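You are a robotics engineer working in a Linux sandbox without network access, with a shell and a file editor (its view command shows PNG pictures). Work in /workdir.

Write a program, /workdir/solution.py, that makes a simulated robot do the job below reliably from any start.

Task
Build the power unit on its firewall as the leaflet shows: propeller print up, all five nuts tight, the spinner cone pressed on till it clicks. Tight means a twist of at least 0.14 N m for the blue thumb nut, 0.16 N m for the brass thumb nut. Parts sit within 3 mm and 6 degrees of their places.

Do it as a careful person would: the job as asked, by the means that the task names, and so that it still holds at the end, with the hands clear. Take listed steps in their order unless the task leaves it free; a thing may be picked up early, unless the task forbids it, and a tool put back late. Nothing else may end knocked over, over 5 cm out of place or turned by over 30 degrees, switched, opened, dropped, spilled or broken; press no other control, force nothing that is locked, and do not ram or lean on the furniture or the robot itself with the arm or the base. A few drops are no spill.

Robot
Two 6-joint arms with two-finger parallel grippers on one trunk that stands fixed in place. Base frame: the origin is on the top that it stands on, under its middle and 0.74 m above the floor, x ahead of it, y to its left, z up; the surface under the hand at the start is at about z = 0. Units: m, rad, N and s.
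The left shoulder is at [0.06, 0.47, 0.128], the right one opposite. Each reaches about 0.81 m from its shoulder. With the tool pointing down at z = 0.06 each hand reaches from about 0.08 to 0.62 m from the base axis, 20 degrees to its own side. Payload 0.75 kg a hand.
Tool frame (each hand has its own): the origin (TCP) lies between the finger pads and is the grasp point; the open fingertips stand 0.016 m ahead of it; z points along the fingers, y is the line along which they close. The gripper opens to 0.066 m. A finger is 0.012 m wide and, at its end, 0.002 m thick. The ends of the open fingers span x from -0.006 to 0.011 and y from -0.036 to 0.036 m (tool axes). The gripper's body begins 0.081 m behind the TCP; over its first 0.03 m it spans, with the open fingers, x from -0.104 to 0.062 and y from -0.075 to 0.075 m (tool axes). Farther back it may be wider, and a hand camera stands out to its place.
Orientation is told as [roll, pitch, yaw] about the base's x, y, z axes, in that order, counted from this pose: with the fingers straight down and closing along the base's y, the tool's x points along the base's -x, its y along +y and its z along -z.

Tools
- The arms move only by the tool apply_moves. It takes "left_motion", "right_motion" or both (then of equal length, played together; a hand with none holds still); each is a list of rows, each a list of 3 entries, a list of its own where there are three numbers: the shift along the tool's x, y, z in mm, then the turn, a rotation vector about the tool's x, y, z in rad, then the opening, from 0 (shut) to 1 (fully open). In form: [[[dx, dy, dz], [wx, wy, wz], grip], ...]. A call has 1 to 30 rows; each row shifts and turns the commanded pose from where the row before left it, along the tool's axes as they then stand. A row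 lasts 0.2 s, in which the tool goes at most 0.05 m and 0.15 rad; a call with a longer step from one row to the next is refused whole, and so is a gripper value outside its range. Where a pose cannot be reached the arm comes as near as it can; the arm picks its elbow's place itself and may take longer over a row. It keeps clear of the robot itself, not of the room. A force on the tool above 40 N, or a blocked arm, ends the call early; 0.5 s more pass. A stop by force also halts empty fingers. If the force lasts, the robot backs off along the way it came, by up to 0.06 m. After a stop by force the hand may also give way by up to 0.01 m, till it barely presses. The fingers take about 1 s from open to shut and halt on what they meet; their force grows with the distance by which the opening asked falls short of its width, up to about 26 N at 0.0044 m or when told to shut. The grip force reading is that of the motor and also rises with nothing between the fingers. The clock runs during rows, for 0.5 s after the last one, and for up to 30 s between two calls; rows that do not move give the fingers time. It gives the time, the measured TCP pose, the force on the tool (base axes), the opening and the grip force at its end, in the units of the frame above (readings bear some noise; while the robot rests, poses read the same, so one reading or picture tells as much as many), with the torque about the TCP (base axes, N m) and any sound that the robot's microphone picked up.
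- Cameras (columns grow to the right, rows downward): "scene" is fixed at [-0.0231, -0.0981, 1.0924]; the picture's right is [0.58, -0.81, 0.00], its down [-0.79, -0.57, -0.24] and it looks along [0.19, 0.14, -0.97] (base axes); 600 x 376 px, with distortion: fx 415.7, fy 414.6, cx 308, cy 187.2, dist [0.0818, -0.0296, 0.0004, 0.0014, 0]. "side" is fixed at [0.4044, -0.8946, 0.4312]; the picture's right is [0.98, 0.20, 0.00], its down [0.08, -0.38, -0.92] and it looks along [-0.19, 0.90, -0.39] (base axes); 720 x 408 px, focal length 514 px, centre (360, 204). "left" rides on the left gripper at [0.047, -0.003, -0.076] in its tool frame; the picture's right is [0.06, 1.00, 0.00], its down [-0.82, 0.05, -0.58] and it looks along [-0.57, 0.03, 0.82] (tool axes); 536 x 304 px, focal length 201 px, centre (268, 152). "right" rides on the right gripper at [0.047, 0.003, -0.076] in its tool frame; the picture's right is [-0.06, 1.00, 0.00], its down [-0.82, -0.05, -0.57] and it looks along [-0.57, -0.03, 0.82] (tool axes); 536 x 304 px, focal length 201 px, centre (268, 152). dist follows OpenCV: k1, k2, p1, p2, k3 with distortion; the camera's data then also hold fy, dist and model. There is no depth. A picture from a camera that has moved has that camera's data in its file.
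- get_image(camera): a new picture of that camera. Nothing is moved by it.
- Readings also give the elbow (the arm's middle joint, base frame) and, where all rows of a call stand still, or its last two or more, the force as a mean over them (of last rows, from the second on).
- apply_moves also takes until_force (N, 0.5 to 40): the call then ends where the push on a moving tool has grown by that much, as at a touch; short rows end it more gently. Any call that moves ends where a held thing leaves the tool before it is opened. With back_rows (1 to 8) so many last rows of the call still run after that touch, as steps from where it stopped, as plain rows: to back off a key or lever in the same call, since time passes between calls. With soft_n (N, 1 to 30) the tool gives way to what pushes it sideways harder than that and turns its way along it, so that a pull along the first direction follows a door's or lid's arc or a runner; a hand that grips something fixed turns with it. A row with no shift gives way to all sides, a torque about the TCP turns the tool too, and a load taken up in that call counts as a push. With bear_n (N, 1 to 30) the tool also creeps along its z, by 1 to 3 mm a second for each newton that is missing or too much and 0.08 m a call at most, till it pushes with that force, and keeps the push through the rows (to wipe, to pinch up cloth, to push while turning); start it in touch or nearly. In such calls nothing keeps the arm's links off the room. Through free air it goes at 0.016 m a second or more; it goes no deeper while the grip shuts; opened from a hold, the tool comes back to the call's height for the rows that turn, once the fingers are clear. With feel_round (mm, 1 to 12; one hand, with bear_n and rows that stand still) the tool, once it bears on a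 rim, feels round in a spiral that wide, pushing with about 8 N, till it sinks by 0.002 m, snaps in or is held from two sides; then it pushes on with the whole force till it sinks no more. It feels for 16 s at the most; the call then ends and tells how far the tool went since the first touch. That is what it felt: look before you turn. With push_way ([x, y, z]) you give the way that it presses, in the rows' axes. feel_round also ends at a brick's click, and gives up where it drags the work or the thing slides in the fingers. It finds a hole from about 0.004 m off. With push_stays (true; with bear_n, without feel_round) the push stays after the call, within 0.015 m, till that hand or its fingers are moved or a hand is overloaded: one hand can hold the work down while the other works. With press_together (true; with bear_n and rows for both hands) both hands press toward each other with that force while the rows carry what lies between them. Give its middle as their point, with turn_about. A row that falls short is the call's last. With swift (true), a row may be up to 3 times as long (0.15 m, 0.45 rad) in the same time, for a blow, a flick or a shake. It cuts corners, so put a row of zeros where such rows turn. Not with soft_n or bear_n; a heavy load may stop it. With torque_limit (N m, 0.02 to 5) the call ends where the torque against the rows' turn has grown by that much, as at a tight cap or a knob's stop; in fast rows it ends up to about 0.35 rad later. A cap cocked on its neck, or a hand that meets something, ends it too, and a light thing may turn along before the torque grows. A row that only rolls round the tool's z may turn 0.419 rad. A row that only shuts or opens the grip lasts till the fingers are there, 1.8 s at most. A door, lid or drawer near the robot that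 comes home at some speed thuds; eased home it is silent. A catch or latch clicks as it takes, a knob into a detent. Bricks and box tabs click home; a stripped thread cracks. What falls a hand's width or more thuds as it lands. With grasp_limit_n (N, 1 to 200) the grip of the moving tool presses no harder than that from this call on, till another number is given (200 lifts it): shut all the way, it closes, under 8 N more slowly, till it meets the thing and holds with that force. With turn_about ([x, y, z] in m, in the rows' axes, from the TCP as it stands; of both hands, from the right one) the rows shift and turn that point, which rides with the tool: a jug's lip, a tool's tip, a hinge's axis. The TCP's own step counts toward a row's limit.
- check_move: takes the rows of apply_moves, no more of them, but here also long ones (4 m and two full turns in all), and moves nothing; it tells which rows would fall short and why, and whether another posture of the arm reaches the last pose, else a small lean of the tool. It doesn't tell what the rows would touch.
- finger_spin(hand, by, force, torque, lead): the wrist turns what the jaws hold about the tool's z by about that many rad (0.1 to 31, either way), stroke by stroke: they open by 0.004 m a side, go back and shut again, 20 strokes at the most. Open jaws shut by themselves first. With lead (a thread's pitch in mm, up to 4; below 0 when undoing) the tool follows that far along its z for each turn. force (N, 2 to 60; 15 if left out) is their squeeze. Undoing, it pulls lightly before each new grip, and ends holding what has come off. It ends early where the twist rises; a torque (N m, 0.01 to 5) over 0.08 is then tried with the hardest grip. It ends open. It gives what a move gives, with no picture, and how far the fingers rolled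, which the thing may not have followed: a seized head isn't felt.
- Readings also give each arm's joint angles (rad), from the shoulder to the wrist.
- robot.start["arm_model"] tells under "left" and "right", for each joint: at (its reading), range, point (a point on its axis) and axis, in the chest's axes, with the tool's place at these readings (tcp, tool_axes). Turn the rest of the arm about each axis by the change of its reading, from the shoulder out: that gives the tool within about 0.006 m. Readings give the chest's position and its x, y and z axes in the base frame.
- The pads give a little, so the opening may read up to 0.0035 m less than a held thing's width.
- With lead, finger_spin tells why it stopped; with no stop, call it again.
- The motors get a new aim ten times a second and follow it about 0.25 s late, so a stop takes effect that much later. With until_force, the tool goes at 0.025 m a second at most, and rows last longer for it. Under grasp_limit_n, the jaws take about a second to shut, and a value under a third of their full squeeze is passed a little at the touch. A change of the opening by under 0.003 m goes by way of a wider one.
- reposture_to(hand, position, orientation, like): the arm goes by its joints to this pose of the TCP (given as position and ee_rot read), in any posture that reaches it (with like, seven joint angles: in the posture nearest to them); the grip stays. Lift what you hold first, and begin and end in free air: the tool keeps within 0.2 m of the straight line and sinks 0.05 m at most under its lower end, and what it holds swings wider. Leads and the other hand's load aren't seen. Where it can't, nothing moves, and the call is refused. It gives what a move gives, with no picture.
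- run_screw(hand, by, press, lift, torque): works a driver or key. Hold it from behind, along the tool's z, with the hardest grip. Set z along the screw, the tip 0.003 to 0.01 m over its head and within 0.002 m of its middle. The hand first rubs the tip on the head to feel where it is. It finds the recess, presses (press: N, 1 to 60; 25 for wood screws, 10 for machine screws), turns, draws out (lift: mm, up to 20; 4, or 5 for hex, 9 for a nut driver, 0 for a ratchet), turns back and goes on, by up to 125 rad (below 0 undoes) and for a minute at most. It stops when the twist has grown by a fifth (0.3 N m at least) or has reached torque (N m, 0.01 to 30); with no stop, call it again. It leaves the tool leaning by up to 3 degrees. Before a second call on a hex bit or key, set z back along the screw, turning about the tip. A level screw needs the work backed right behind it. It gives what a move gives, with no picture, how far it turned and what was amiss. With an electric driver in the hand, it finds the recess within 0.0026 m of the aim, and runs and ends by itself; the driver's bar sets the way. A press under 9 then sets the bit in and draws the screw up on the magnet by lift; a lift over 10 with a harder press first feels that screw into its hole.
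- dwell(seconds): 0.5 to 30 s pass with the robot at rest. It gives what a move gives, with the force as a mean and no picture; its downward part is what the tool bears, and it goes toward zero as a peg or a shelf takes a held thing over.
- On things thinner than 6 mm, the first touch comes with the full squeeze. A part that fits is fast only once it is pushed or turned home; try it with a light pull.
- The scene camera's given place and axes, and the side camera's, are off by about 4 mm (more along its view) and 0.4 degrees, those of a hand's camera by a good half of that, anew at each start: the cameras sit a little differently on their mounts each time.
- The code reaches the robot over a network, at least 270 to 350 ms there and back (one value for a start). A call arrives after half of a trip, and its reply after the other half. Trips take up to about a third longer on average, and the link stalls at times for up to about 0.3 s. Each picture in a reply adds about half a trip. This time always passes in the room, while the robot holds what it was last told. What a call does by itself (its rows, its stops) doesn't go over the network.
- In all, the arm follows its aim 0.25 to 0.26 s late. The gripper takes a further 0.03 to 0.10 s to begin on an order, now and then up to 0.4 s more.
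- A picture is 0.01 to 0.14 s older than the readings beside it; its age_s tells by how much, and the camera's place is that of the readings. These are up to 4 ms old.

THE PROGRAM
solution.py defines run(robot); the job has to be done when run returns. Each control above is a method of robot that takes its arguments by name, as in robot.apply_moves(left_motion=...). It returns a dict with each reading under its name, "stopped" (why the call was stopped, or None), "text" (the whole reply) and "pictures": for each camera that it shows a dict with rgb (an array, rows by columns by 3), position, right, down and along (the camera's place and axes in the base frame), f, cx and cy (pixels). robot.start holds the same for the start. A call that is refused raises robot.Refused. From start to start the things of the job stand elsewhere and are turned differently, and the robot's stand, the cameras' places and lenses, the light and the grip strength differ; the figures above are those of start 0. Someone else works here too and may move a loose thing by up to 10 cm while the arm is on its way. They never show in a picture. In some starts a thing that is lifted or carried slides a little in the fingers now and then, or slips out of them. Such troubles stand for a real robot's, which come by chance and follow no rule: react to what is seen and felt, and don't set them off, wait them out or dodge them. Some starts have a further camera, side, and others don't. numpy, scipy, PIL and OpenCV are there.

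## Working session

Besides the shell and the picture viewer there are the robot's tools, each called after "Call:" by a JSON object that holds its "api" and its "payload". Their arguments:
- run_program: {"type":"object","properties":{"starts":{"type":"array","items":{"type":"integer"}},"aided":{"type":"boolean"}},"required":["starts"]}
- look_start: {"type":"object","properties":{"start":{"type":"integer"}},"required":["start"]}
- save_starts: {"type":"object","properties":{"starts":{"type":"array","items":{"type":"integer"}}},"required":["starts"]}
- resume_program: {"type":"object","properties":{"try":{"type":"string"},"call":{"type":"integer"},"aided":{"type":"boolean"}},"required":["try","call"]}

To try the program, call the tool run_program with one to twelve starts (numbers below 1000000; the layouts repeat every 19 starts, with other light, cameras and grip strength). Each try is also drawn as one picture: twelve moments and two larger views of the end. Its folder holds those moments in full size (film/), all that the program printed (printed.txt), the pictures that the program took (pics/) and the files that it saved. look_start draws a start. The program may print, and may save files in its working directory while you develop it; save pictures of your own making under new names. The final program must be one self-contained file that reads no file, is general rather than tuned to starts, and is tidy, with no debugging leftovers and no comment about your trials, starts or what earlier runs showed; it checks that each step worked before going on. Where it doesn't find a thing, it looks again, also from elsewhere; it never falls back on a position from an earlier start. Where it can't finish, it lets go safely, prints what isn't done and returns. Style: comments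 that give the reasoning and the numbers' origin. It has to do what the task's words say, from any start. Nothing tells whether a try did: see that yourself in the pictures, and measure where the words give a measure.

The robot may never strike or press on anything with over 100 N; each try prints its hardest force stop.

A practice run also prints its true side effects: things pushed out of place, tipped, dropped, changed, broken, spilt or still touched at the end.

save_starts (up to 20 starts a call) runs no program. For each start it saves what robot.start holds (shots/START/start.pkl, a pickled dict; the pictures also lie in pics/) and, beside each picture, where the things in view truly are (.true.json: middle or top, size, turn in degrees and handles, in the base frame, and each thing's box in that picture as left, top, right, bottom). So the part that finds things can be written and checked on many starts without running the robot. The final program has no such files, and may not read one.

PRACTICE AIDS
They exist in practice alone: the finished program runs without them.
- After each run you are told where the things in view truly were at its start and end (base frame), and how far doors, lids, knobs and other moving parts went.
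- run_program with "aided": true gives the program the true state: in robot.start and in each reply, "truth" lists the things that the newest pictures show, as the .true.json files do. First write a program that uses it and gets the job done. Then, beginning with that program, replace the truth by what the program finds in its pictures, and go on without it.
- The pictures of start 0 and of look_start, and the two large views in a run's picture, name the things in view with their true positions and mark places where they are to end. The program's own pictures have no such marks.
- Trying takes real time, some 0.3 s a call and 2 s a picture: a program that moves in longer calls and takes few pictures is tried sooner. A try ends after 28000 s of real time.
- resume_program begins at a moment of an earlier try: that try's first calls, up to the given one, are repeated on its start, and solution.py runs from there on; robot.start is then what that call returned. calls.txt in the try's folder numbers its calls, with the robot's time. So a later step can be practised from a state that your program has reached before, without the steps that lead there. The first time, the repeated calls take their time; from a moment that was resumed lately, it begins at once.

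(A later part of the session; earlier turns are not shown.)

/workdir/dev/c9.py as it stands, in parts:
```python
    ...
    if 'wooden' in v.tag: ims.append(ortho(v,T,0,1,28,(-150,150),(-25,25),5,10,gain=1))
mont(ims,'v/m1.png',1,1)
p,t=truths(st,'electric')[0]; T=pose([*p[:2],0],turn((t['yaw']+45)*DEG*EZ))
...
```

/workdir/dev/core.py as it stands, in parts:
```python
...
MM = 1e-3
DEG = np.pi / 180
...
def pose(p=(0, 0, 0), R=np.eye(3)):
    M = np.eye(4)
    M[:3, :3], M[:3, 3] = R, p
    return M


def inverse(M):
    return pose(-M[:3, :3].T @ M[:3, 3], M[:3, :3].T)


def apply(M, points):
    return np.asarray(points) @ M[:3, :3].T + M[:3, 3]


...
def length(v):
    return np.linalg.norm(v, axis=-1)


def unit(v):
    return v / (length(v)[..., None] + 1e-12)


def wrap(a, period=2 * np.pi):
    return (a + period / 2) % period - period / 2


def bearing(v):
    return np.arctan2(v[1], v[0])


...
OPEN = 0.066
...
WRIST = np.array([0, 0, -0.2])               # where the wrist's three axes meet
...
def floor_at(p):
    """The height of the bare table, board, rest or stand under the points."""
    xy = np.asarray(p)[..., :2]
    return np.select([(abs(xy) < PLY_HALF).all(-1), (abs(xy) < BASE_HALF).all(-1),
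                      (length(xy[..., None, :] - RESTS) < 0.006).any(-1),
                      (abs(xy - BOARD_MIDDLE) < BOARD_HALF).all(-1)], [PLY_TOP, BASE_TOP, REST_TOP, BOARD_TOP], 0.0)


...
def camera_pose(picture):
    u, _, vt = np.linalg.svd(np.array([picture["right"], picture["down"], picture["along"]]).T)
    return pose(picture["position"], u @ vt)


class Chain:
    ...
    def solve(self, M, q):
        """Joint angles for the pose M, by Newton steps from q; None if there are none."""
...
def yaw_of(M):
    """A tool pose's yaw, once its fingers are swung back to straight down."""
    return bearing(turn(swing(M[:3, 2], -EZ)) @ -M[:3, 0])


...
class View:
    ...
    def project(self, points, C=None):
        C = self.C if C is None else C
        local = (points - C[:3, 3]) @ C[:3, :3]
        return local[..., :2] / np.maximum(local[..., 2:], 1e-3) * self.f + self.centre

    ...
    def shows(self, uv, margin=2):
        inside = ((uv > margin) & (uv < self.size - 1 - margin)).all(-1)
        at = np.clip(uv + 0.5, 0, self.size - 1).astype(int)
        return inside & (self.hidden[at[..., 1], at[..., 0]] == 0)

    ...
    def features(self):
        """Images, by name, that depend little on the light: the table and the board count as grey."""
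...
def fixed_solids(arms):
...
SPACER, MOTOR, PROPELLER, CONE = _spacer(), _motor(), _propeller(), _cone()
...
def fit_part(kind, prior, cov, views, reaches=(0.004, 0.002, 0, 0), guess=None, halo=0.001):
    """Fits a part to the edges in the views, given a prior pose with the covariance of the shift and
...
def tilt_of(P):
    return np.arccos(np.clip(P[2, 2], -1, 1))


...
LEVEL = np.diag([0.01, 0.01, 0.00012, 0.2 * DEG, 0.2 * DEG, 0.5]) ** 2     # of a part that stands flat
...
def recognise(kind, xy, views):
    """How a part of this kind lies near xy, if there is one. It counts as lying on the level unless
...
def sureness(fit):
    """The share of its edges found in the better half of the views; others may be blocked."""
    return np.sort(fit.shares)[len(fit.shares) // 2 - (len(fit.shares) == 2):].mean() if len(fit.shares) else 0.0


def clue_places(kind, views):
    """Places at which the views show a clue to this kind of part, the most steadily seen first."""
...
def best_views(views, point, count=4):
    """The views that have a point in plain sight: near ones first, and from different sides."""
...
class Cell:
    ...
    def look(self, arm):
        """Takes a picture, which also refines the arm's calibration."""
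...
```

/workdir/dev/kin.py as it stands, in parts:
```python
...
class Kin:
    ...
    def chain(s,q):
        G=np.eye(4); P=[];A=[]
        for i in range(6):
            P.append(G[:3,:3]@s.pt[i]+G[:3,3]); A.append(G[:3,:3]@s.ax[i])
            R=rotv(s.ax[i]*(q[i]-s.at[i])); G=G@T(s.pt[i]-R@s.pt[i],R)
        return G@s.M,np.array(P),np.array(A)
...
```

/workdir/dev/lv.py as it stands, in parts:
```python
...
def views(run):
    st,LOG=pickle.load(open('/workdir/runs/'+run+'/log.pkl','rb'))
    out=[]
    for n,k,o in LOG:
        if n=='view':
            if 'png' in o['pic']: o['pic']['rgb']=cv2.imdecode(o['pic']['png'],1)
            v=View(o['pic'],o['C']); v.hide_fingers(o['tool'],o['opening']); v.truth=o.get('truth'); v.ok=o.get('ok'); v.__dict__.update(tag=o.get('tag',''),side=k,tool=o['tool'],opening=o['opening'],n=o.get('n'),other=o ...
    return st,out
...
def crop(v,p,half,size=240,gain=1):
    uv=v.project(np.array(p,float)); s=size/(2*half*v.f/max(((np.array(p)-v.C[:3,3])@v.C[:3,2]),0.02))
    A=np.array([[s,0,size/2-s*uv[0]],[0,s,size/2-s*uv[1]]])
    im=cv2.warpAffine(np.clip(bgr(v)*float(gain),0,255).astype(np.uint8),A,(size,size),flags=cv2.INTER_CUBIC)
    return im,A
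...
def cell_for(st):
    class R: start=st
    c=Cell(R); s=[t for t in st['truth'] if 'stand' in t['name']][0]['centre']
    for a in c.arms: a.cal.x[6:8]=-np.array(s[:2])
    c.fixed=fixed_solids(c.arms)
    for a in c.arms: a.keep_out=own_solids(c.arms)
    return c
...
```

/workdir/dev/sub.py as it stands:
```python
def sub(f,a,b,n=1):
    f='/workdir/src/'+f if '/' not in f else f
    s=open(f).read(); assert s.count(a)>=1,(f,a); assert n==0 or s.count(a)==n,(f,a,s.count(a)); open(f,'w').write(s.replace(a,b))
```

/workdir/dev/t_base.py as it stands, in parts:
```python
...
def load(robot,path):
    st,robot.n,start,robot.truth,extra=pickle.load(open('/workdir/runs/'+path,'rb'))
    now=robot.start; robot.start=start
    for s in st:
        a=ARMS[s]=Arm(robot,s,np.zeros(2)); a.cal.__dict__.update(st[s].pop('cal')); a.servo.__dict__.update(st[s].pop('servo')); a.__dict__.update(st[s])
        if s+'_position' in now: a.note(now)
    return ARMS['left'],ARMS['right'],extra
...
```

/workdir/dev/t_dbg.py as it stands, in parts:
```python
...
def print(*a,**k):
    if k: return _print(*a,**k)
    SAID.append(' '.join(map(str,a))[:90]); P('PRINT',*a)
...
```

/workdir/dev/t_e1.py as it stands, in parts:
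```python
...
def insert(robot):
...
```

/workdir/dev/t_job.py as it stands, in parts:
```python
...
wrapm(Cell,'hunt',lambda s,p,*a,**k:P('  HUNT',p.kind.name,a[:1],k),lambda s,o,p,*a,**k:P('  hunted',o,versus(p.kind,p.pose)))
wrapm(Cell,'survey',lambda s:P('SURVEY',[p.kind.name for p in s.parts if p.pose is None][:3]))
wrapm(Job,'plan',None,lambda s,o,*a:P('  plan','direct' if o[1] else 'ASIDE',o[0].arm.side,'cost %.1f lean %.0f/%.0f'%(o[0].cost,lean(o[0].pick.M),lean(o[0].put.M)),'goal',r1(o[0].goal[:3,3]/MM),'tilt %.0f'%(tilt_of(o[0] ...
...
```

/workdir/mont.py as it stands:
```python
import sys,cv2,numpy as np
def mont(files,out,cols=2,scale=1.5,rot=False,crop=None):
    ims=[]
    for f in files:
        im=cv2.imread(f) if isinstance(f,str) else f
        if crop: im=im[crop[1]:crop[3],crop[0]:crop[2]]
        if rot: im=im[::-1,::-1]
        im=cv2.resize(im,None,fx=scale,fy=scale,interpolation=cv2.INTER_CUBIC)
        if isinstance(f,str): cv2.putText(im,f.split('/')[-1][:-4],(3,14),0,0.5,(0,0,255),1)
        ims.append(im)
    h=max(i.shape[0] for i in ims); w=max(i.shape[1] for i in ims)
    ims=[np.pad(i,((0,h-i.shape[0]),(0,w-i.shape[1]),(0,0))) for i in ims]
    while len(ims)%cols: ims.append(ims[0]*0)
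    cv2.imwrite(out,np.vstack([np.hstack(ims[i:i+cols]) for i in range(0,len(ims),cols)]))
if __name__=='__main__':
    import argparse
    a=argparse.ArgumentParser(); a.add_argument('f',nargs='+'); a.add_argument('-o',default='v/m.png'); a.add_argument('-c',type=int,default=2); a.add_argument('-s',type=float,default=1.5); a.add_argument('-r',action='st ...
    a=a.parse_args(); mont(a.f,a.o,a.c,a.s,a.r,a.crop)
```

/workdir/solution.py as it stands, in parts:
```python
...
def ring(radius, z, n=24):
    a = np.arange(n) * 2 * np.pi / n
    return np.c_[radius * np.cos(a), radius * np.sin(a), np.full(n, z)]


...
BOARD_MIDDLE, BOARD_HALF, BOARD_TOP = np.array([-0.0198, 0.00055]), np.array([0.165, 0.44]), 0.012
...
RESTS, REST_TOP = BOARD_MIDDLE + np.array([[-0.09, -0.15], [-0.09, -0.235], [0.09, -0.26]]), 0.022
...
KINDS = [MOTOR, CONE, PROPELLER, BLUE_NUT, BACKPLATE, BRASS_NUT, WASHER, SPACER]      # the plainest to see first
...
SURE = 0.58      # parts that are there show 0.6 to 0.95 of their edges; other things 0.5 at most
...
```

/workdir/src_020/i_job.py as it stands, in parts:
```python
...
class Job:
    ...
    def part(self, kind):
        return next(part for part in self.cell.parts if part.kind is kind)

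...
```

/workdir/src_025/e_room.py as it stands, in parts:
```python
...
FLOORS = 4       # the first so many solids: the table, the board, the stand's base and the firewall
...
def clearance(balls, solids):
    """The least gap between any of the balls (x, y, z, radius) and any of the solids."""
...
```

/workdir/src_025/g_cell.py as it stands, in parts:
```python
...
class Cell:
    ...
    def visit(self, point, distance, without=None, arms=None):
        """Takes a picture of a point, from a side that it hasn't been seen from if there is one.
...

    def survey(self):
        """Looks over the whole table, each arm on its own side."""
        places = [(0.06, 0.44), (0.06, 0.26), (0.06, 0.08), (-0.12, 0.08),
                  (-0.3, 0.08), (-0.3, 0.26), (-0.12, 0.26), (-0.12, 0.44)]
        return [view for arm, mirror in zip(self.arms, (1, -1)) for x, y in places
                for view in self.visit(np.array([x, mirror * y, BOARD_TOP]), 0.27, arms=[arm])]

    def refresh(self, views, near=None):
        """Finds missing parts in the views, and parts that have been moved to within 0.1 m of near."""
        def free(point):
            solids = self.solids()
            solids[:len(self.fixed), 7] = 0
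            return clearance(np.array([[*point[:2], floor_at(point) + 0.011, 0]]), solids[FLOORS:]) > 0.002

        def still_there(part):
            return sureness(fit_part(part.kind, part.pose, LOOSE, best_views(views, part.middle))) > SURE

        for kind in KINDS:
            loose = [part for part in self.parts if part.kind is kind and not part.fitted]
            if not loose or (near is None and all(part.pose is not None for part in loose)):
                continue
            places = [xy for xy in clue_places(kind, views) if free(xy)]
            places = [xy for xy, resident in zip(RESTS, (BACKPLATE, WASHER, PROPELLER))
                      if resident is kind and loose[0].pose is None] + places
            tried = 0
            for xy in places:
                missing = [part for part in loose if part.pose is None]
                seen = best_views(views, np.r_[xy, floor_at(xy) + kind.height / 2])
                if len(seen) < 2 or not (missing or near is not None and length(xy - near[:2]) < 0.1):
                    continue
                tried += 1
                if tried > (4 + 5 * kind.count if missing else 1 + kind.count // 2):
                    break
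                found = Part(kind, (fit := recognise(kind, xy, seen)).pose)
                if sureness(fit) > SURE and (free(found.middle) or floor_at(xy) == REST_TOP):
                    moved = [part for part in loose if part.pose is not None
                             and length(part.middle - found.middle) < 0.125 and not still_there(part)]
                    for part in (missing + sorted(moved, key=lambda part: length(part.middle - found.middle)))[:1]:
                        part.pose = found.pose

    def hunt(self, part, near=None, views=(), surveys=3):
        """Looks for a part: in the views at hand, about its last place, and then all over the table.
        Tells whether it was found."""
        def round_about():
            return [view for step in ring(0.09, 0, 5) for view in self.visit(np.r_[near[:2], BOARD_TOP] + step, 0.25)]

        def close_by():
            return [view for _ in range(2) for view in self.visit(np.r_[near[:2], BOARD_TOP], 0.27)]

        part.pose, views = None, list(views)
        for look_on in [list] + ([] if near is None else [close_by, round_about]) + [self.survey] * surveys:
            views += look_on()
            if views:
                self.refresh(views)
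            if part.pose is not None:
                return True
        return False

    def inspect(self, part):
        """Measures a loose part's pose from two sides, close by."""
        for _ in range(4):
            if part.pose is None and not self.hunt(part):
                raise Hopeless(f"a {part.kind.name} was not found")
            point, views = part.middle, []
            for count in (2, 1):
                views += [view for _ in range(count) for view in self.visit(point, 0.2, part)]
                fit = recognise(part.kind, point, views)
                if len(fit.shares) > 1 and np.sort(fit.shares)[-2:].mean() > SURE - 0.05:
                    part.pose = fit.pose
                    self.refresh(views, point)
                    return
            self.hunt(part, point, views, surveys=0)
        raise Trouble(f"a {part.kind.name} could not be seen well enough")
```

```bash
cd /workdir; ls runs/025_start224/pics/*.png | wc -l; cat runs/025_start224/pics/041_left.json | head -40; cat src/d_view.py | sed -n 1,110p
```

```text
115
{"position": [0.3087, 0.4208, 0.2422], "right": [0.4457, 0.891, 0.0869], "down": [0.7023, -0.4082, 0.5832], "along": [0.5551, -0.199, -0.8076], "f": 201.0, "cx": 268.0, "cy": 152.0, "age_s": 0.115}# ------------------------------------------------------------------------------------------------
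# Pictures. Each one is matched to the board's ruling and the firewall's edges to get its true pose.
# ------------------------------------------------------------------------------------------------
def sample(image, uv):
    """The image at fractional pixel positions, 0 outside it."""
    flat = uv.reshape(-1, 2).astype(np.float32)
    grid = np.vstack([flat, np.zeros((1024 - len(flat) % 1024, 2), np.float32)]).reshape(-1, 1024, 2)
    values = cv2.remap(image, grid, None, cv2.INTER_LINEAR)
    return values.reshape((-1,) + image.shape[2:])[:len(flat)].reshape(uv.shape[:-1] + image.shape[2:])


def blur(image, sigma):
    return cv2.GaussianBlur(image, (0, 0), sigma)


def peaks(profiles, offsets):
    """The place, to a fraction of a step, and the height of each row's maximum (0 at a row's end)."""
    i, k = profiles[:, 1:-1].argmax(1) + 1, np.arange(len(profiles))
    a, b, c = profiles[k, i - 1], profiles[k, i], profiles[k, i + 1]
    between = np.clip(0.5 * (a - c) / np.minimum(a - 2 * b + c, -1e-9), -0.5, 0.5)
    return offsets[i] + between * (offsets[1] - offsets[0]), b * ((b >= a) & (b >= c))


def _ruling():
    """Points on the board's lines with the lines' directions, but for those under the stand."""
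    rows = [(x, y, 0, 1) for x in np.arange(-3, 4) * GRID for y in np.arange(-0.43, 0.431, 0.01)]
    rows += [(x, y, 1, 0) for y in np.arange(-8, 9) * GRID for x in np.arange(-0.155, 0.156, 0.01)]
    rows = np.array(rows) + np.r_[BOARD_MIDDLE, 0, 0]
    rows = rows[(abs(rows[:, :2]) > BASE_HALF + 0.01).any(1)]
    return np.c_[rows[:, :2], np.full(len(rows), BOARD_TOP)], np.c_[rows[:, 2:], np.zeros(len(rows))]


def _ply_edges():
    """Points on the firewall's outline, anticlockwise, but for those under its two clamps."""
    points, ways = [], []
    for k in range(4):
        out, way = heading(k * np.pi / 2), heading((k + 1) * np.pi / 2)
        for s in np.arange(-0.048, 0.049, 0.004):
            if k % 2 == 0 or abs(s) > 0.014:
                points.append(out * PLY_HALF + way * s + PLY_TOP * EZ)
                ways.append(way)
    return np.array(points), np.array(ways)


RULING, PLY_EDGES = _ruling(), _ply_edges()


class View:
    """A hand camera's picture with the camera's true pose C."""

    def __init__(self, picture, C):
        self.rgb, self.C = picture["rgb"].astype(np.float32), C
        self.f, self.centre = picture["f"], np.array([picture["cx"], picture["cy"]]) - 0.5
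        self.size = np.array(self.rgb.shape[1::-1])
        self.hidden = np.zeros(self.rgb.shape[:2], np.uint8)

    def hide_fingers(self, tool, width):
        for side in (1, -1):
            outline = cv2.convexHull(self.project(apply(tool, finger_points(width, side))).astype(np.float32))
            cv2.fillConvexPoly(self.hidden, outline.round().astype(np.int32), 1)
        self.hidden = cv2.dilate(self.hidden, np.ones((5, 5), np.uint8))

    def project(self, points, C=None):
        C = self.C if C is None else C
        local = (points - C[:3, 3]) @ C[:3, :3]
        return local[..., :2] / np.maximum(local[..., 2:], 1e-3) * self.f + self.centre

    def ray(self, uv):
        local = (np.asarray(uv, float) - self.centre) / self.f
        return np.concatenate([local, np.ones(local.shape[:-1] + (1,))], -1) @ self.C[:3, :3].T

    def on_plane(self, uv, z):
        ray = self.ray(uv)
        return self.C[:3, 3] + ray * ((z - self.C[2, 3]) / np.minimum(ray[..., 2:], -1e-3))

    def shows(self, uv, margin=2):
        inside = ((uv > margin) & (uv < self.size - 1 - margin)).all(-1)
        at = np.clip(uv + 0.5, 0, self.size - 1).astype(int)
        return inside & (self.hidden[at[..., 1], at[..., 0]] == 0)

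    @cached_property
    def features(self):
        """Images, by name, that depend little on the light: the table and the board count as grey."""
        uv = np.mgrid[4:self.size[0]:8, 4:self.size[1]:8].reshape(2, -1).T
        colours = self.rgb[uv[:, 1], uv[:, 0]]
        grey = self.shows(uv) & in_work_area(self.on_plane(uv, 0)) & (colours.min(1) > 45)
        r, g, b = cv2.split(blur(self.rgb, 0.5) / (np.median(colours[grey], axis=0) if grey.sum() > 30 else 130))
        light, window = np.log((r + g + b) / 3 + 0.15), np.ones((11, 11), np.uint8)
        return {"light": light, "dark": -light, "blue": (b - r) / (b + r + 0.15),
                "yellow": (g - b) / (g + b + 0.15), "red": (r - g) / (r + g + 0.15),
                "pit": cv2.morphologyEx(light, cv2.MORPH_BLACKHAT, window),
                "gleam": cv2.morphologyEx(light, cv2.MORPH_TOPHAT, window)}

    def across(self, image, points, ways, reach, along):
        """Profiles of the image across projected lines: those points that show, their pixels,
        the pixel normals (to the right of the way, seen from above), the offsets, the profiles."""
        uv = self.project(points)
        keep = self.shows(uv) & (length(points - self.C[:3, 3]) < 0.55)
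        points, uv = points[keep], uv[keep]
        tangent = unit(self.project(points + ways[keep] * MM) - uv)
        normal = np.c_[-tangent[:, 1], tangent[:, 0]]
        offsets = np.arange(-reach - 1, reach + 1.01, 0.5)
        grid = (uv[:, None, None] + offsets[:, None, None] * normal[:, None, None]
                + np.arange(-along, along + 1)[:, None] * tangent[:, None, None])
        return points, uv, normal, offsets, sample(image, grid).mean(2)


class BoardMatch:
    """Finds a view's camera pose from the ruling and the firewall, starting from a prediction."""
```

```bash
cd /workdir && cat > dev/un.py <<'E'
# views of an unaided try, rebuilt from its pictures
from lv import *
import json,os
def rebuild(run,start,upto=None):
    st=pickle.load(open('/workdir/shots/%d/start.pkl'%start,'rb')); nxt=[None]
    class R:
        start=st
        @staticmethod
        def get_image(camera): return {'pictures':{camera:nxt[0]}}
    c=Cell(R); V=[]
    for f in sorted(glob.glob('/workdir/runs/%s/pics/*.png'%run),key=lambda f:int(os.path.basename(f).split('_')[0]))[:upto]:
        n,side=os.path.basename(f)[:-4].split('_')
        if int(n)==0: continue
        pic=json.load(open(f[:-4]+'.json')); pic['rgb']=cv2.imread(f)[...,::-1]; nxt[0]=pic
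        a=c.arms[side=='right']; M=camera_pose(pic)@inverse(a.cal.mount)
        out,sign=bearing(apply(M,WRIST)-a.chain.points[1]),a.chain.axes[0,2]
        a.q=a.chain.solve(M,np.array([sign*out,0.2,1.5,0,1.4,wrap(yaw_of(M)-out)*-sign])); a.opening=OPEN
        v=c.look(a); v.n=int(n); v.side=side; V.append(v)
        if len(V)==12: c.fixed=fixed_solids(c.arms)
    return st,c,V
E
cat > dev/n6.py <<'E'
from un import *
st,c,V=rebuild('025_start224',224)
pickle.dump(V,open('v/V224.pkl','wb'))
p=np.array([0.52-0.377,0.124-0.09,0.0245]); P0=pose([p[0],p[1],0.012])
ims=[]
for v in V:
    if (p-v.C[:3,3])@v.C[:3,2]>0.03 and v.shows(v.project(p)) and length(p-v.C[:3,3])<0.45:
        f=fit_part(SPACER,P0,LEVEL,[v]); uv=v.project(p+[0,0,0.0125]).round().astype(int)
        cl=[xy for xy in clue_places(SPACER,[v]) if length(xy-p[:2])<0.012]
        pit=v.features['pit'][uv[1]-3:uv[1]+4,uv[0]-3:uv[0]+4].max()
        print(v.n,v.side,'d %.2f elev %.2f'%(length(p-v.C[:3,3]),unit(p-v.C[:3,3])[2]),f.shares,'pit %.2f'%pit,'clue',cl)
        im,_=crop(v,p,0.04,160); cv2.putText(im,str(v.n),(2,12),0,0.4,(0,0,255)); ims.append(im)
ims=ims[:32]+[np.zeros((160,160,3),np.uint8)]*(-len(ims[:32])%8)
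cv2.imwrite('v/m1.png',np.vstack([np.hstack(ims[i:i+8]) for i in range(0,len(ims),8)]))
E
timeout 500 python3 dev/n6.py
```

```text
8 left d 0.31 elev -0.74 [0.6] pit 1.55 clue [array([0.14, 0.03])]
15 left d 0.40 elev -0.61 [0.58] pit 0.79 clue []
41 left d 0.42 elev -0.51 [0.58] pit 0.38 clue []
44 left d 0.32 elev -0.69 [0.59] pit 0.67 clue [array([0.14, 0.03])]
68 right d 0.36 elev -0.60 [0.55] pit 0.28 clue []
90 left d 0.30 elev -0.72 [0.52] pit 0.97 clue [array([0.14, 0.03])]
168 left d 0.22 elev -0.77 [0.13] pit 0.04 clue []
178 left d 0.22 elev -0.78 [0.05] pit 0.02 clue []
213 left d 0.27 elev -0.64 [0.59] pit 1.66 clue [array([0.14, 0.03])]
224 left d 0.27 elev -0.63 [0.61] pit 1.58 clue [array([0.14, 0.03])]
246 right d 0.40 elev -0.67 [0.65] pit 0.71 clue [array([0.14, 0.03])]
249 right d 0.35 elev -0.62 [0.46] pit 0.31 clue []
266 left d 0.42 elev -0.51 [0.57] pit 0.35 clue []
268 left d 0.32 elev -0.68 [0.58] pit 0.64 clue [array([0.14, 0.03])]
288 right d 0.36 elev -0.61 [0.52] pit 0.28 clue []
306 left d 0.30 elev -0.72 [0.54] pit 0.89 clue [array([0.14, 0.03])]
```

View /workdir/v/m1.png

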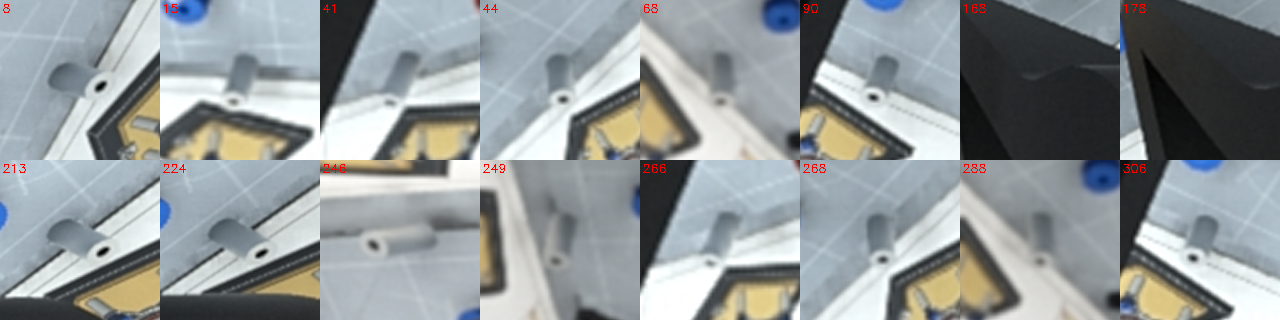

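```bash
cd /workdir && cat > dev/n7.py <<'E'
from un import *
V=pickle.load(open('v/V224.pkl','rb')); st=pickle.load(open('shots/224/start.pkl','rb'))
print([(v.n,v.side[0]) for v in V])
c=cell_for(st)
p=np.array([0.143,0.034])
def free(point):
    solids=c.solids(); solids[:len(c.fixed),7]=0
    return clearance(np.array([[*point[:2], floor_at(point)+0.011,0]]),solids[FLOORS:])
for name,W in [('first',[v for v in V if 10<=v.n<=110]),('hunt1',[v for v in V if 200<=v.n<=262]),('hunt',[v for v in V if v.n>=200])]:
    pl=[xy for xy in clue_places(SPACER,W) if free(xy)>0.002]; print(name,len(W),len(pl))
    for i,xy in enumerate(pl[:40]):
        seen=best_views(W,np.r_[xy,floor_at(xy)+0.0125])
        if len(seen)<2: continue
        f=recognise(SPACER,xy,seen)
        if sureness(f)>0.42 or length(xy-p)<0.02: print('  ',i,(xy*1000).round(),[v.n for v in seen],f.shares,'%.2f'%sureness(f),'tilt %.0f'%(tilt_of(f.pose)/DEG),'free %.3f'%free(f.pose[:3,3]),'<<<' if length(xy-p)<0.02 else '')
E
timeout 550 python3 dev/n7.py; cat src/e_room.py | sed -n 1,75p; grep -n "def viewpoints" -A32 src/e_room.py
```

```text
[(5, 'l'), (8, 'l'), (10, 'l'), (13, 'l'), (15, 'l'), (18, 'l'), (22, 'r'), (24, 'r'), (27, 'r'), (30, 'r'), (32, 'r'), (35, 'r'), (39, 'l'), (41, 'l'), (44, 'l'), (47, 'l'), (49, 'l'), (52, 'l'), (56, 'l'), (59, 'l'), (63, 'r'), (66, 'r'), (68, 'r'), (71, 'r'), (73, 'r'), (76, 'r'), (78, 'r'), (81, 'r'), (85, 'l'), (88, 'l'), (90, 'l'), (92, 'l'), (95, 'l'), (97, 'l'), (100, 'l'), (102, 'l'), (106, 'r'), (108, 'r'), (110, 'r'), (113, 'r'), (115, 'r'), (117, 'r'), (120, 'r'), (122, 'r'), (126, 'l'), (130, 'l'), (133, 'l'), (140, 'l'), (152, 'l'), (155, 'l'), (158, 'l'), (162, 'l'), (168, 'l'), (178, 'l'), (181, 'l'), (183, 'l'), (186, 'l'), (193, 'l'), (201, 'l'), (203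, 'l'), (206, 'l'), (213, 'l'), (224, 'l'), (226, 'l'), (228, 'l'), (230, 'l'), (232, 'l'), (234, 'l'), (237, 'l'), (239, 'l'), (241, 'l'), (244, 'r'), (246, 'r'), (249, 'r'), (251, 'r'), (253, 'r'), (256, 'r'), (258, 'r'), (260, 'r'), (264, 'l'), (266, 'l'), (268, 'l'), (270, 'l'), (272, 'l'), (275, 'l'), (278, 'l'), (280, 'l'), (283, 'r'), (285, 'r'), (288, 'r'), (290, 'r'), (292, 'r'), (294, 'r'), (296, 'r'), (298, 'r'), (302, 'l'), (304, 'l'), (306, 'l'), (308, 'l'), (310, 'l'), (312, 'l'), (314, 'l'), (317, 'l'), (320, 'r'), (322, 'r'), (324, 'r'), (326, 'r'), (328, 'r'), (330, 'r'), (332, 'r'), (335, 'r')]
# ------------------------------------------------------------------------------------------------
# Keeping clear. A solid is a row: the middle and the half sides of an upright box, a radius that is
# added round it sideways, and a padding added all round. That covers boxes, posts and balls.
# ------------------------------------------------------------------------------------------------
def box(low, high):
    return np.r_[np.add(low, high) / 2, np.subtract(high, low) / 2, 0, 0]


def post(xy, radius, top, padding=0.0):
    return np.r_[xy[:2], top / 2, 0, 0, top / 2, radius, padding]


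def ball_solids(balls):
    return np.c_[balls[:, :3], np.zeros((len(balls), 4)), balls[:, 3]]


# A loose part may be moved unseen, so the hands travel above the tallest: the motor ends at 0.09 m.
HIGH = 0.1
CLUTTER = box((-1, -1, 0), (1, 1, HIGH - 0.017))


FLOORS = 4       # the first so many solids: the table, the board, the stand's base and the firewall


def fixed_solids(arms):
    solids = [box((-1, -1, -0.1), (1, 1, 0)),
              box((*(BOARD_MIDDLE - BOARD_HALF), 0), (*(BOARD_MIDDLE + BOARD_HALF), BOARD_TOP)),
              box((*-BASE_HALF, 0), (*BASE_HALF, BASE_TOP)),
              box((-PLY_HALF, -PLY_HALF, 0), (PLY_HALF, PLY_HALF, PLY_TOP))]
    solids += [box((0.36, -1, 0), (1, 1, 1)), box((-1, 0.635, 0), (1, 1, 1))]               # the walls
    solids += [post((0, side * 0.056), 0.012, 0.044) for side in (1, -1)]                   # the clamps
    solids += [post(xy, 0.003, STUD_TOP) for xy in STUDS] + [post(xy, 0.003, 0.029) for xy in PEGS]
    solids += [post(xy, radius, top) for xy in RESTS for radius, top in ((0.009, REST_TOP), (0.003, 0.034))]
    # The leaflet leans back by 28 degrees; it may stand some centimetres to either side.
    solids += [box((0.165 + 0.53 * z, -0.28, z), (0.4, 0.28, z + 0.03)) for z in np.arange(0, 0.28, 0.03)]
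    return np.vstack(solids + [own_solids(arms, 0.25)])


def own_solids(arms, share=1.0):
    """The arms' feet and the mast, with a share of the room that the robot keeps from them. The mast
    leans back by 16 degrees, so all that lies behind it counts as part of it."""
    mast = arms[0].cal.foot()[:3, 3]
    behind = post(mast - 0.22 * EX, 0.025, 0.7, 0.02) + np.r_[0, 0, 0, 0.2, 0, 0, 0, 0]
    solids = [post(mast, 0.045, 0.04, 0.012), post(mast, 0.028, 0.1, 0.02), behind]
    for arm in arms:
        solids += [post(arm.shoulder, 0.068, 0.155, 0.031), post(arm.shoulder, 0.098, 0.018, 0.02)]
    return np.array(solids) * np.r_[np.ones(7), share]


def clearance(balls, solids):
    """The least gap between any of the balls (x, y, z, radius) and any of the solids."""
    def gaps(points, solids):
        out = np.maximum(abs(points[:, None] - solids[:, :3]) - solids[:, 3:6], 0)
        return np.hypot(np.maximum(np.hypot(out[..., 0], out[..., 1]) - solids[:, 6], 0), out[..., 2]) - solids[:, 7]
    low, high = balls[:, :3].min(0), balls[:, :3].max(0)
    near = (abs(solids[:, :3] - (low + high) / 2) < (high - low) / 2 + solids[:, 3:6] + 0.06 + balls[:, 3].max()
            + solids[:, 6:].sum(1, keepdims=True)).all(1)
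    return (gaps(balls[:, :3], solids[near]) - balls[:, 3:]).min(initial=0.06)


def hand_balls(width, load=np.zeros((0, 4))):
    """The hand and its load as balls in the tool frame. Their radii are the margin that the hand's
    pose calls for: 1.5 mm at the fingertips, and 2.5 degrees about them."""
    points = np.vstack([finger_points(width, 1), finger_points(width, -1), BODY])
    return np.vstack([np.c_[points, 0.0015 + 0.044 * length(points - TIP)], load])


def placed(M, balls):
    return np.c_[apply(M, balls[:, :3]), balls[:, 3]]


def body_clearance(arm, q, balls, solids):
    """The gap at the joints q of the arm's links, and of its hand to the robot itself, which the robot
    judges by its uncalibrated readings. The upper arm ends in a corner 0.06 m behind the elbow."""
    M, points, axes = arm.chain.links(q)
142:def viewpoints(arm, point, solids, distance, elevation=58 * DEG):
143-    """Postures from which the camera sees the point between the open fingers, one for each side
144-    that allows it: (cost, the camera's bearing, joints)."""
145-    found, balls, all_solids = [], hand_balls(OPEN), np.vstack([solids, CLUTTER])
146-    for yaw in np.arange(0, 2 * np.pi, 30 * DEG):
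147-        for extra, (farther, steeper, off_axis) in enumerate(
148-                [(0, 0, 32), (0, 0, 15), (0.03, 10, 38), (0.04, -12, 15), (0.07, 15, 38), (0.1, 0, 20)]):
149-            up = min(elevation + steeper * DEG, 85 * DEG)
150-            M = hand_pose(np.zeros(3), yaw, np.pi / 2 - up - off_axis * DEG)
151-            sight = np.sin(up) * EZ - np.cos(up) * heading(yaw)
152-            M[:3, 3] = point + (distance + farther) * sight - M[:3, :3] @ arm.cal.eye()[:3, 3]
153-            M = raised(M, max(HIGH - apply(M, TIP)[2], 0))
154-            q = arm.joints(M)
155-            if q is not None and arm_clearance(arm, q, balls, all_solids) > 0.008:
156-                line = point + np.outer(np.arange(0.03, 0.2, 0.015), sight)
157-                blocked = clearance(np.c_[line, np.zeros(len(line))], solids) < 0.004
158-                found.append((0.35 * extra + 0.5 * strain(q) + 2 * blocked, yaw, q))
159-                break
160-    return found
161-
162-Traceback (most recent call last):
  File "/workdir/dev/n7.py", line 4, in <module>
    c=cell_for(st)
  File "/workdir/dev/lv.py", line 47, in cell_for
    c=Cell(R); s=[t for t in st['truth'] if 'stand' in t['name']][0]['centre']
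                             ~~^^^^^^^^^
KeyError: 'truth'
```

```bash
cd /workdir && sed -i "s|^c=cell_for(st)|st['truth']=[{'name':'stand','centre':[0.377,0.09,0.044]}]; c=cell_for(st)|; s|^print(\[(v.n.*||; s|10<=v.n<=110|10<=v.n<=122|; s|200<=v.n<=262|226<=v.n<=262|; s|v.n>=200|v.n>=226|" dev/n7.py && timeout 550 python3 dev/n7.py
```

```text
first 42 250
   0 [-133.  292.] [100, 52, 85, 88] [0.81 0.86 0.9  0.87] 0.88 tilt 0 free 0.022 
   3 [-192.  265.] [52, 100, 56, 88] [0.74 0.65 0.82 0.7 ] 0.78 tilt 0 free 0.060 
   5 [-3. 76.] [47, 90, 13, 110] [0.45 0.15 0.58 0.18] 0.51 tilt 90 free 0.013 
   7 [161. 131.] [88, 90, 41, 13] [0.37 0.38 0.29 0.5 ] 0.44 tilt 0 free 0.004 
   10 [-202.  123.] [49, 56, 92, 47] [0.77 0.8  0.62 0.74] 0.78 tilt 90 free 0.060 
   20 [ 94. 141.] [88, 44, 90, 41] [0.4  0.46 0.36 0.41] 0.43 tilt 90 free 0.060 
   21 [139. 129.] [88, 44, 90, 41] [0.24 0.49 0.28 0.4 ] 0.44 tilt 0 free 0.025 
   24 [143.  34.] [90, 44, 68, 15] [0.56 0.59 0.5  0.53] 0.57 tilt 0 free 0.022 <<<
hunt1 16 135
   3 [-141.  328.] [239, 241, 226] [0.21 0.43 0.45] 0.44 tilt 91 free 0.030 
   30 [ -22. -129.] [246, 230, 232] [0.36 0.47 0.46] 0.47 tilt 89 free 0.060 
hunt 48 278
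   3 [  4. -72.] [290, 324, 306, 288] [0.43 0.29 0.18 0.5 ] 0.47 tilt 90 free 0.009 
   17 [ 3. 76.] [270, 306, 230, 268] [0.49 0.15 0.32 0.38] 0.43 tilt 90 free 0.008 
   21 [143.  34.] [306, 268, 249, 288] [0.54 0.56 0.43 0.46] 0.55 tilt 0 free 0.022 <<<
   30 [-52. -37.] [324, 290, 308, 251] [0.39 0.3  0.51 0.25] 0.45 tilt 90 free 0.016 
```

```bash
cd /workdir && cat > dev/n8.py <<'E'
from lv import *
# close-view scores of true parts in inspect
import collections
S=collections.defaultdict(list)
for r in sys.argv[1:]:
    lines=open('runs/'+r+'/out.txt').read().split('\n'); st,V=views(r); a=None
    for l in lines:
        if 'INSPECT spacer' in l: a=int(l.split()[0])
        if 'inspected at' in l and a is not None:
            b=int(l.split()[0]); p=np.array(eval(l.split('at ')[1].split(' tilt')[0]))*MM
            W=[v for v in V if a<v.n<=b][-3:]; f=recognise(SPACER,p,W)
            S[r].append('%s %s d%s'%((p[:2]*1000).round().astype(int).tolist(),f.shares,[round(float(length(v.C[:3,3]-p)),2) for v in W])); a=None
    print(r,*S[r],sep='\n   ')
E
timeout 550 python3 dev/n8.py 022_start205 022_start203 022_start134; grep -E "HUNT|SURVEY" runs/022_start205/out.txt runs/022_start203/out.txt | cut -c1-140
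```

```text
022_start205
   [-133, 292] [0.77 0.85] d[0.2, 0.2]
   [-67, 274] [0.59 0.84 0.83] d[0.3, 0.2, 0.2]
   [-193, 263] [0.58 0.79] d[0.21, 0.21]
   [-203, 123] [0.83 0.84] d[0.21, 0.21]
   [-224, 126] [0.55 0.65] d[0.21, 0.21]
   [143, 34] [0.61 0.83] d[0.2, 0.2]
022_start203
   [28, 228] [0.83 0.83] d[0.2, 0.2]
   [143, 236] [0.83 0.81] d[0.2, 0.2]
   [-166, 141] [0.85 0.84] d[0.2, 0.2]
   [0, -149] [0.88 0.9 ] d[0.2, 0.2]
022_start134
   [-182, 362] [0.66 0.84] d[0.2, 0.2]
   [142, 310] [0.66 0.61] d[0.2, 0.2]
   [-210, 44] [0.71 0.71] d[0.21, 0.21]
   [18, -183] [0.86 0.89] d[0.2, 0.2]
runs/022_start205/out.txt:28 62 3 SURVEY ['motor', 'cone', 'propeller']
runs/022_start205/out.txt:62 136 18 SURVEY ['spacer']
runs/022_start205/out.txt:111 274 25   HUNT spacer (array([-0.13280158,  0.29199928,  0.02450786]),) {'surveys': 0}
runs/022_start203/out.txt:28 62 3 SURVEY ['motor', 'cone', 'propeller']
runs/022_start203/out.txt:62 140 13 SURVEY ['blue nut']
```

```bash
cd /workdir && python3 - <<'E'
import sys; sys.path.insert(0,'dev')
from sub import sub
sub('g_cell.py','''    def survey(self):
        """Looks over the whole table, each arm on its own side."""''','''    def survey(self, ahead=0.0):
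        """Looks over the whole table, each arm on its own side, at places shifted so far ahead."""''')
sub('g_cell.py','self.visit(np.array([x, mirror * y, BOARD_TOP]), 0.27, arms=[arm])]','self.visit(np.array([x + ahead, mirror * y, BOARD_TOP]), 0.27, arms=[arm])]')
sub('g_cell.py','''        """Finds missing parts in the views, and parts that have been moved to within 0.1 m of near."""''',
'''        """Finds missing parts in the views, and parts that have been moved to within 0.1 m of near.
        Gives what nearly matches but has been seen only from afar, the likeliest first."""''')
sub('g_cell.py','''        for kind in KINDS:
            loose = [''','''        hints = []
        for kind in KINDS:
            loose = [''')
sub('g_cell.py','if tried > (4 + 5 * kind.count if missing','if tried > (4 + 8 * kind.count if missing')
sub('g_cell.py','''                if sureness(fit) > SURE and (free(found.middle) or floor_at(xy) == REST_TOP):
                    moved''','''                if not (free(found.middle) or floor_at(xy) == REST_TOP):
                    continue
                if sureness(fit) > SURE:
                    moved''')
sub('g_cell.py','''                        part.pose = found.pose

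''','''                        part.pose = found.pose
                elif sureness(fit) > SURE - 0.15 and length(seen[0].C[:3, 3] - found.middle) > 0.24:
                    hints.append((sureness(fit), found))
        return [found for _, found in sorted(hints, key=lambda hint: -hint[0])]

''')
s=open('src/g_cell.py').read(); a=s.index('    def hunt('); b=s.index('    def inspect(')
s=s[:a]+'''    def hunt(self, part, near=None, views=()):
        """Looks for a part in the views at hand and about a place, or else all over the table.
        Tells whether it was found."""
        def looks():
            if near is None:
                for ahead in (0.06, -0.05, 0):
                    yield self.survey(ahead)
                    points = [hint.middle for hint in hints if hint.kind is part.kind][:3]
                    yield [view for point in points for _ in range(2) for view in self.visit(point, 0.2)]
            else:
                spot = np.r_[near[:2], BOARD_TOP]
                yield []
                yield [view for _ in range(2) for view in self.visit(spot, 0.27)]
                yield [view for step in ring(0.09, 0, 5) for view in self.visit(spot + step, 0.25)]

        part.pose, views = None, list(views)
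        for more in looks():
            views += more
            hints = self.refresh(views) if views else []
            if part.pose is not None:
                return True
        return False

'''+s[b:]
open('src/g_cell.py','w').write(s)
sub('g_cell.py',', surveys=0)',')')
sub('i_job.py',', surveys=0)',')',0)
E
grep -n "hunt(" src/*.py; grep -n "hunt\|survey\|refresh" dev/dry.py dev/fake.py dev/t_job.py | cut -c1-200; sed -i "s/wrapm(Cell,'survey',lambda s:/wrapm(Cell,'survey',lambda s,*a:/" dev/t_job.py; python3 dev/mk.py; awk 'length>120' solution.py
```

```text
src/g_cell.py:178:    def hunt(self, part, near=None, views=()):
src/g_cell.py:204:            if part.pose is None and not self.hunt(part):
src/g_cell.py:214:            self.hunt(part, point, views)
src/i_job.py:260:                if seen is not None or not cell.hunt(part, goal[:3, 3]):
src/i_job.py:288:        if cell.hunt(part, fell_from) or length((fell_from - goal[:3, 3])[:2]) > 0.02:
dev/dry.py:26:def refresh(self,views,near=None):
dev/dry.py:30:S.Cell.refresh=refresh
dev/t_job.py:32:wrapm(Cell,'hunt',lambda s,p,*a,**k:P('  HUNT',p.kind.name,a[:1],k),lambda s,o,p,*a,**k:P('  hunted',o,versus(p.kind,p.pose)))
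dev/t_job.py:33:wrapm(Cell,'survey',lambda s:P('SURVEY',[p.kind.name for p in s.parts if p.pose is None][:3]))
```

View /workdir/runs/025_start216/film.png

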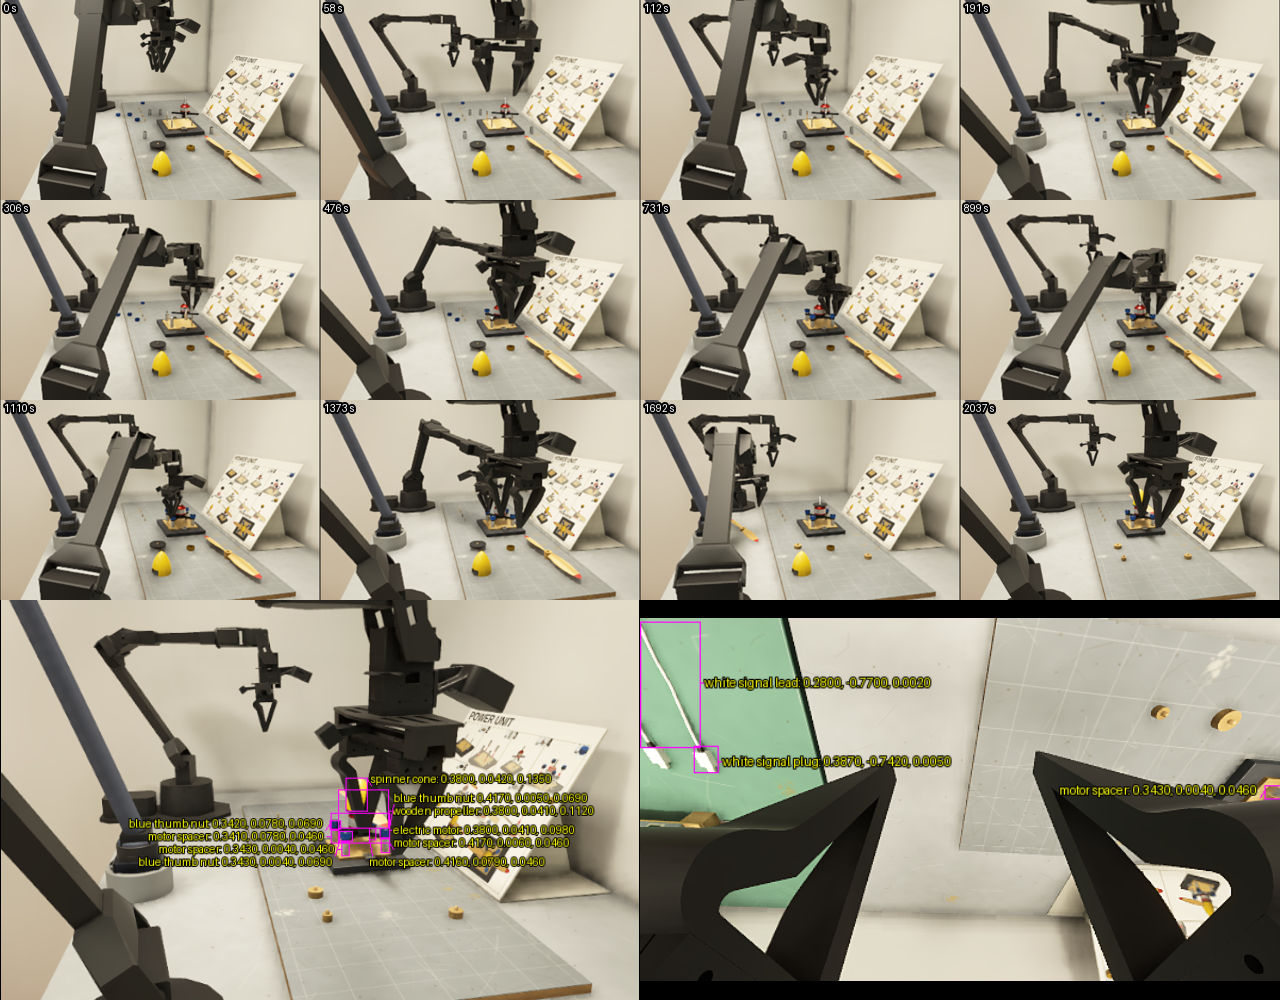

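```bash
cd /workdir && ls && wc -l solution.py src/* && diff <(cat sol_025.py) solution.py
```

```text
dev
mont.py
pics
runs
shots
sol_021.py
sol_025.py
solution.py
src
src_015
src_018
src_020
src_021
src_025
start0
v
  2163 solution.py
   101 src/a_geom.py
    58 src/b_dims.py
   426 src/c_arm.py
   231 src/d_view.py
   162 src/e_room.py
   342 src/f_parts.py
   217 src/g_cell.py
   193 src/h_plan.py
   433 src/i_job.py
  4326 total
1451,1452c1451,1452
<     def survey(self):
<         """Looks over the whole table, each arm on its own side."""
---
>     def survey(self, ahead=0.0):
>         """Looks over the whole table, each arm on its own side, at places shifted so far ahead."""
1456c1456
<                 for view in self.visit(np.array([x, mirror * y, BOARD_TOP]), 0.27, arms=[arm])]
---
>                 for view in self.visit(np.array([x + ahead, mirror * y, BOARD_TOP]), 0.27, arms=[arm])]
1459c1459,1460
<         """Finds missing parts in the views, and parts that have been moved to within 0.1 m of near."""
---
>         """Finds missing parts in the views, and parts that have been moved to within 0.1 m of near.
>         Gives what nearly matches but has been seen only from afar, the likeliest first."""
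1467a1469
>         hints = []
1482c1484
<                 if tried > (4 + 5 * kind.count if missing else 1 + kind.count // 2):
---
>                 if tried > (4 + 8 * kind.count if missing else 1 + kind.count // 2):
1485c1487,1489
<                 if sureness(fit) > SURE and (free(found.middle) or floor_at(xy) == REST_TOP):
---
>                 if not (free(found.middle) or floor_at(xy) == REST_TOP):
>                     continue
>                 if sureness(fit) > SURE:
1489a1494,1496
>                 elif sureness(fit) > SURE - 0.15 and length(seen[0].C[:3, 3] - found.middle) > 0.24:
>                     hints.append((sureness(fit), found))
>         return [found for _, found in sorted(hints, key=lambda hint: -hint[0])]
1491,1492c1498,1499
<     def hunt(self, part, near=None, views=(), surveys=3):
<         """Looks for a part: in the views at hand, about its last place, and then all over the table.
---
>     def hunt(self, part, near=None, views=()):
>         """Looks for a part in the views at hand and about a place, or else all over the table.
1494,1498c1501,1511
<         def round_about():
<             return [view for step in ring(0.09, 0, 5) for view in self.visit(np.r_[near[:2], BOARD_TOP] + step, 0.25)]
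< 
<         def close_by():
<             return [view for _ in range(2) for view in self.visit(np.r_[near[:2], BOARD_TOP], 0.27)]
---
>         def looks():
>             if near is None:
>                 for ahead in (0.06, -0.05, 0):
>                     yield self.survey(ahead)
>                     points = [hint.middle for hint in hints if hint.kind is part.kind][:3]
>                     yield [view for point in points for _ in range(2) for view in self.visit(point, 0.2)]
>             else:
>                 spot = np.r_[near[:2], BOARD_TOP]
>                 yield []
>                 yield [view for _ in range(2) for view in self.visit(spot, 0.27)]
>                 yield [view for step in ring(0.09, 0, 5) for view in self.visit(spot + step, 0.25)]
1501,1504c1514,1516
<         for look_on in [list] + ([] if near is None else [close_by, round_about]) + [self.survey] * surveys:
<             views += look_on()
<             if views:
<                 self.refresh(views)
---
>         for more in looks():
>             views += more
>             hints = self.refresh(views) if views else []
1522c1534
<             self.hunt(part, point, views, surveys=0)
---
>             self.hunt(part, point, views)
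1978c1990
<                 if seen is not None or not cell.hunt(part, goal[:3, 3], surveys=0):
---
>                 if seen is not None or not cell.hunt(part, goal[:3, 3]):
2006c2018
<         if cell.hunt(part, fell_from, surveys=0) or length((fell_from - goal[:3, 3])[:2]) > 0.02:
---
>         if cell.hunt(part, fell_from) or length((fell_from - goal[:3, 3])[:2]) > 0.02:
```

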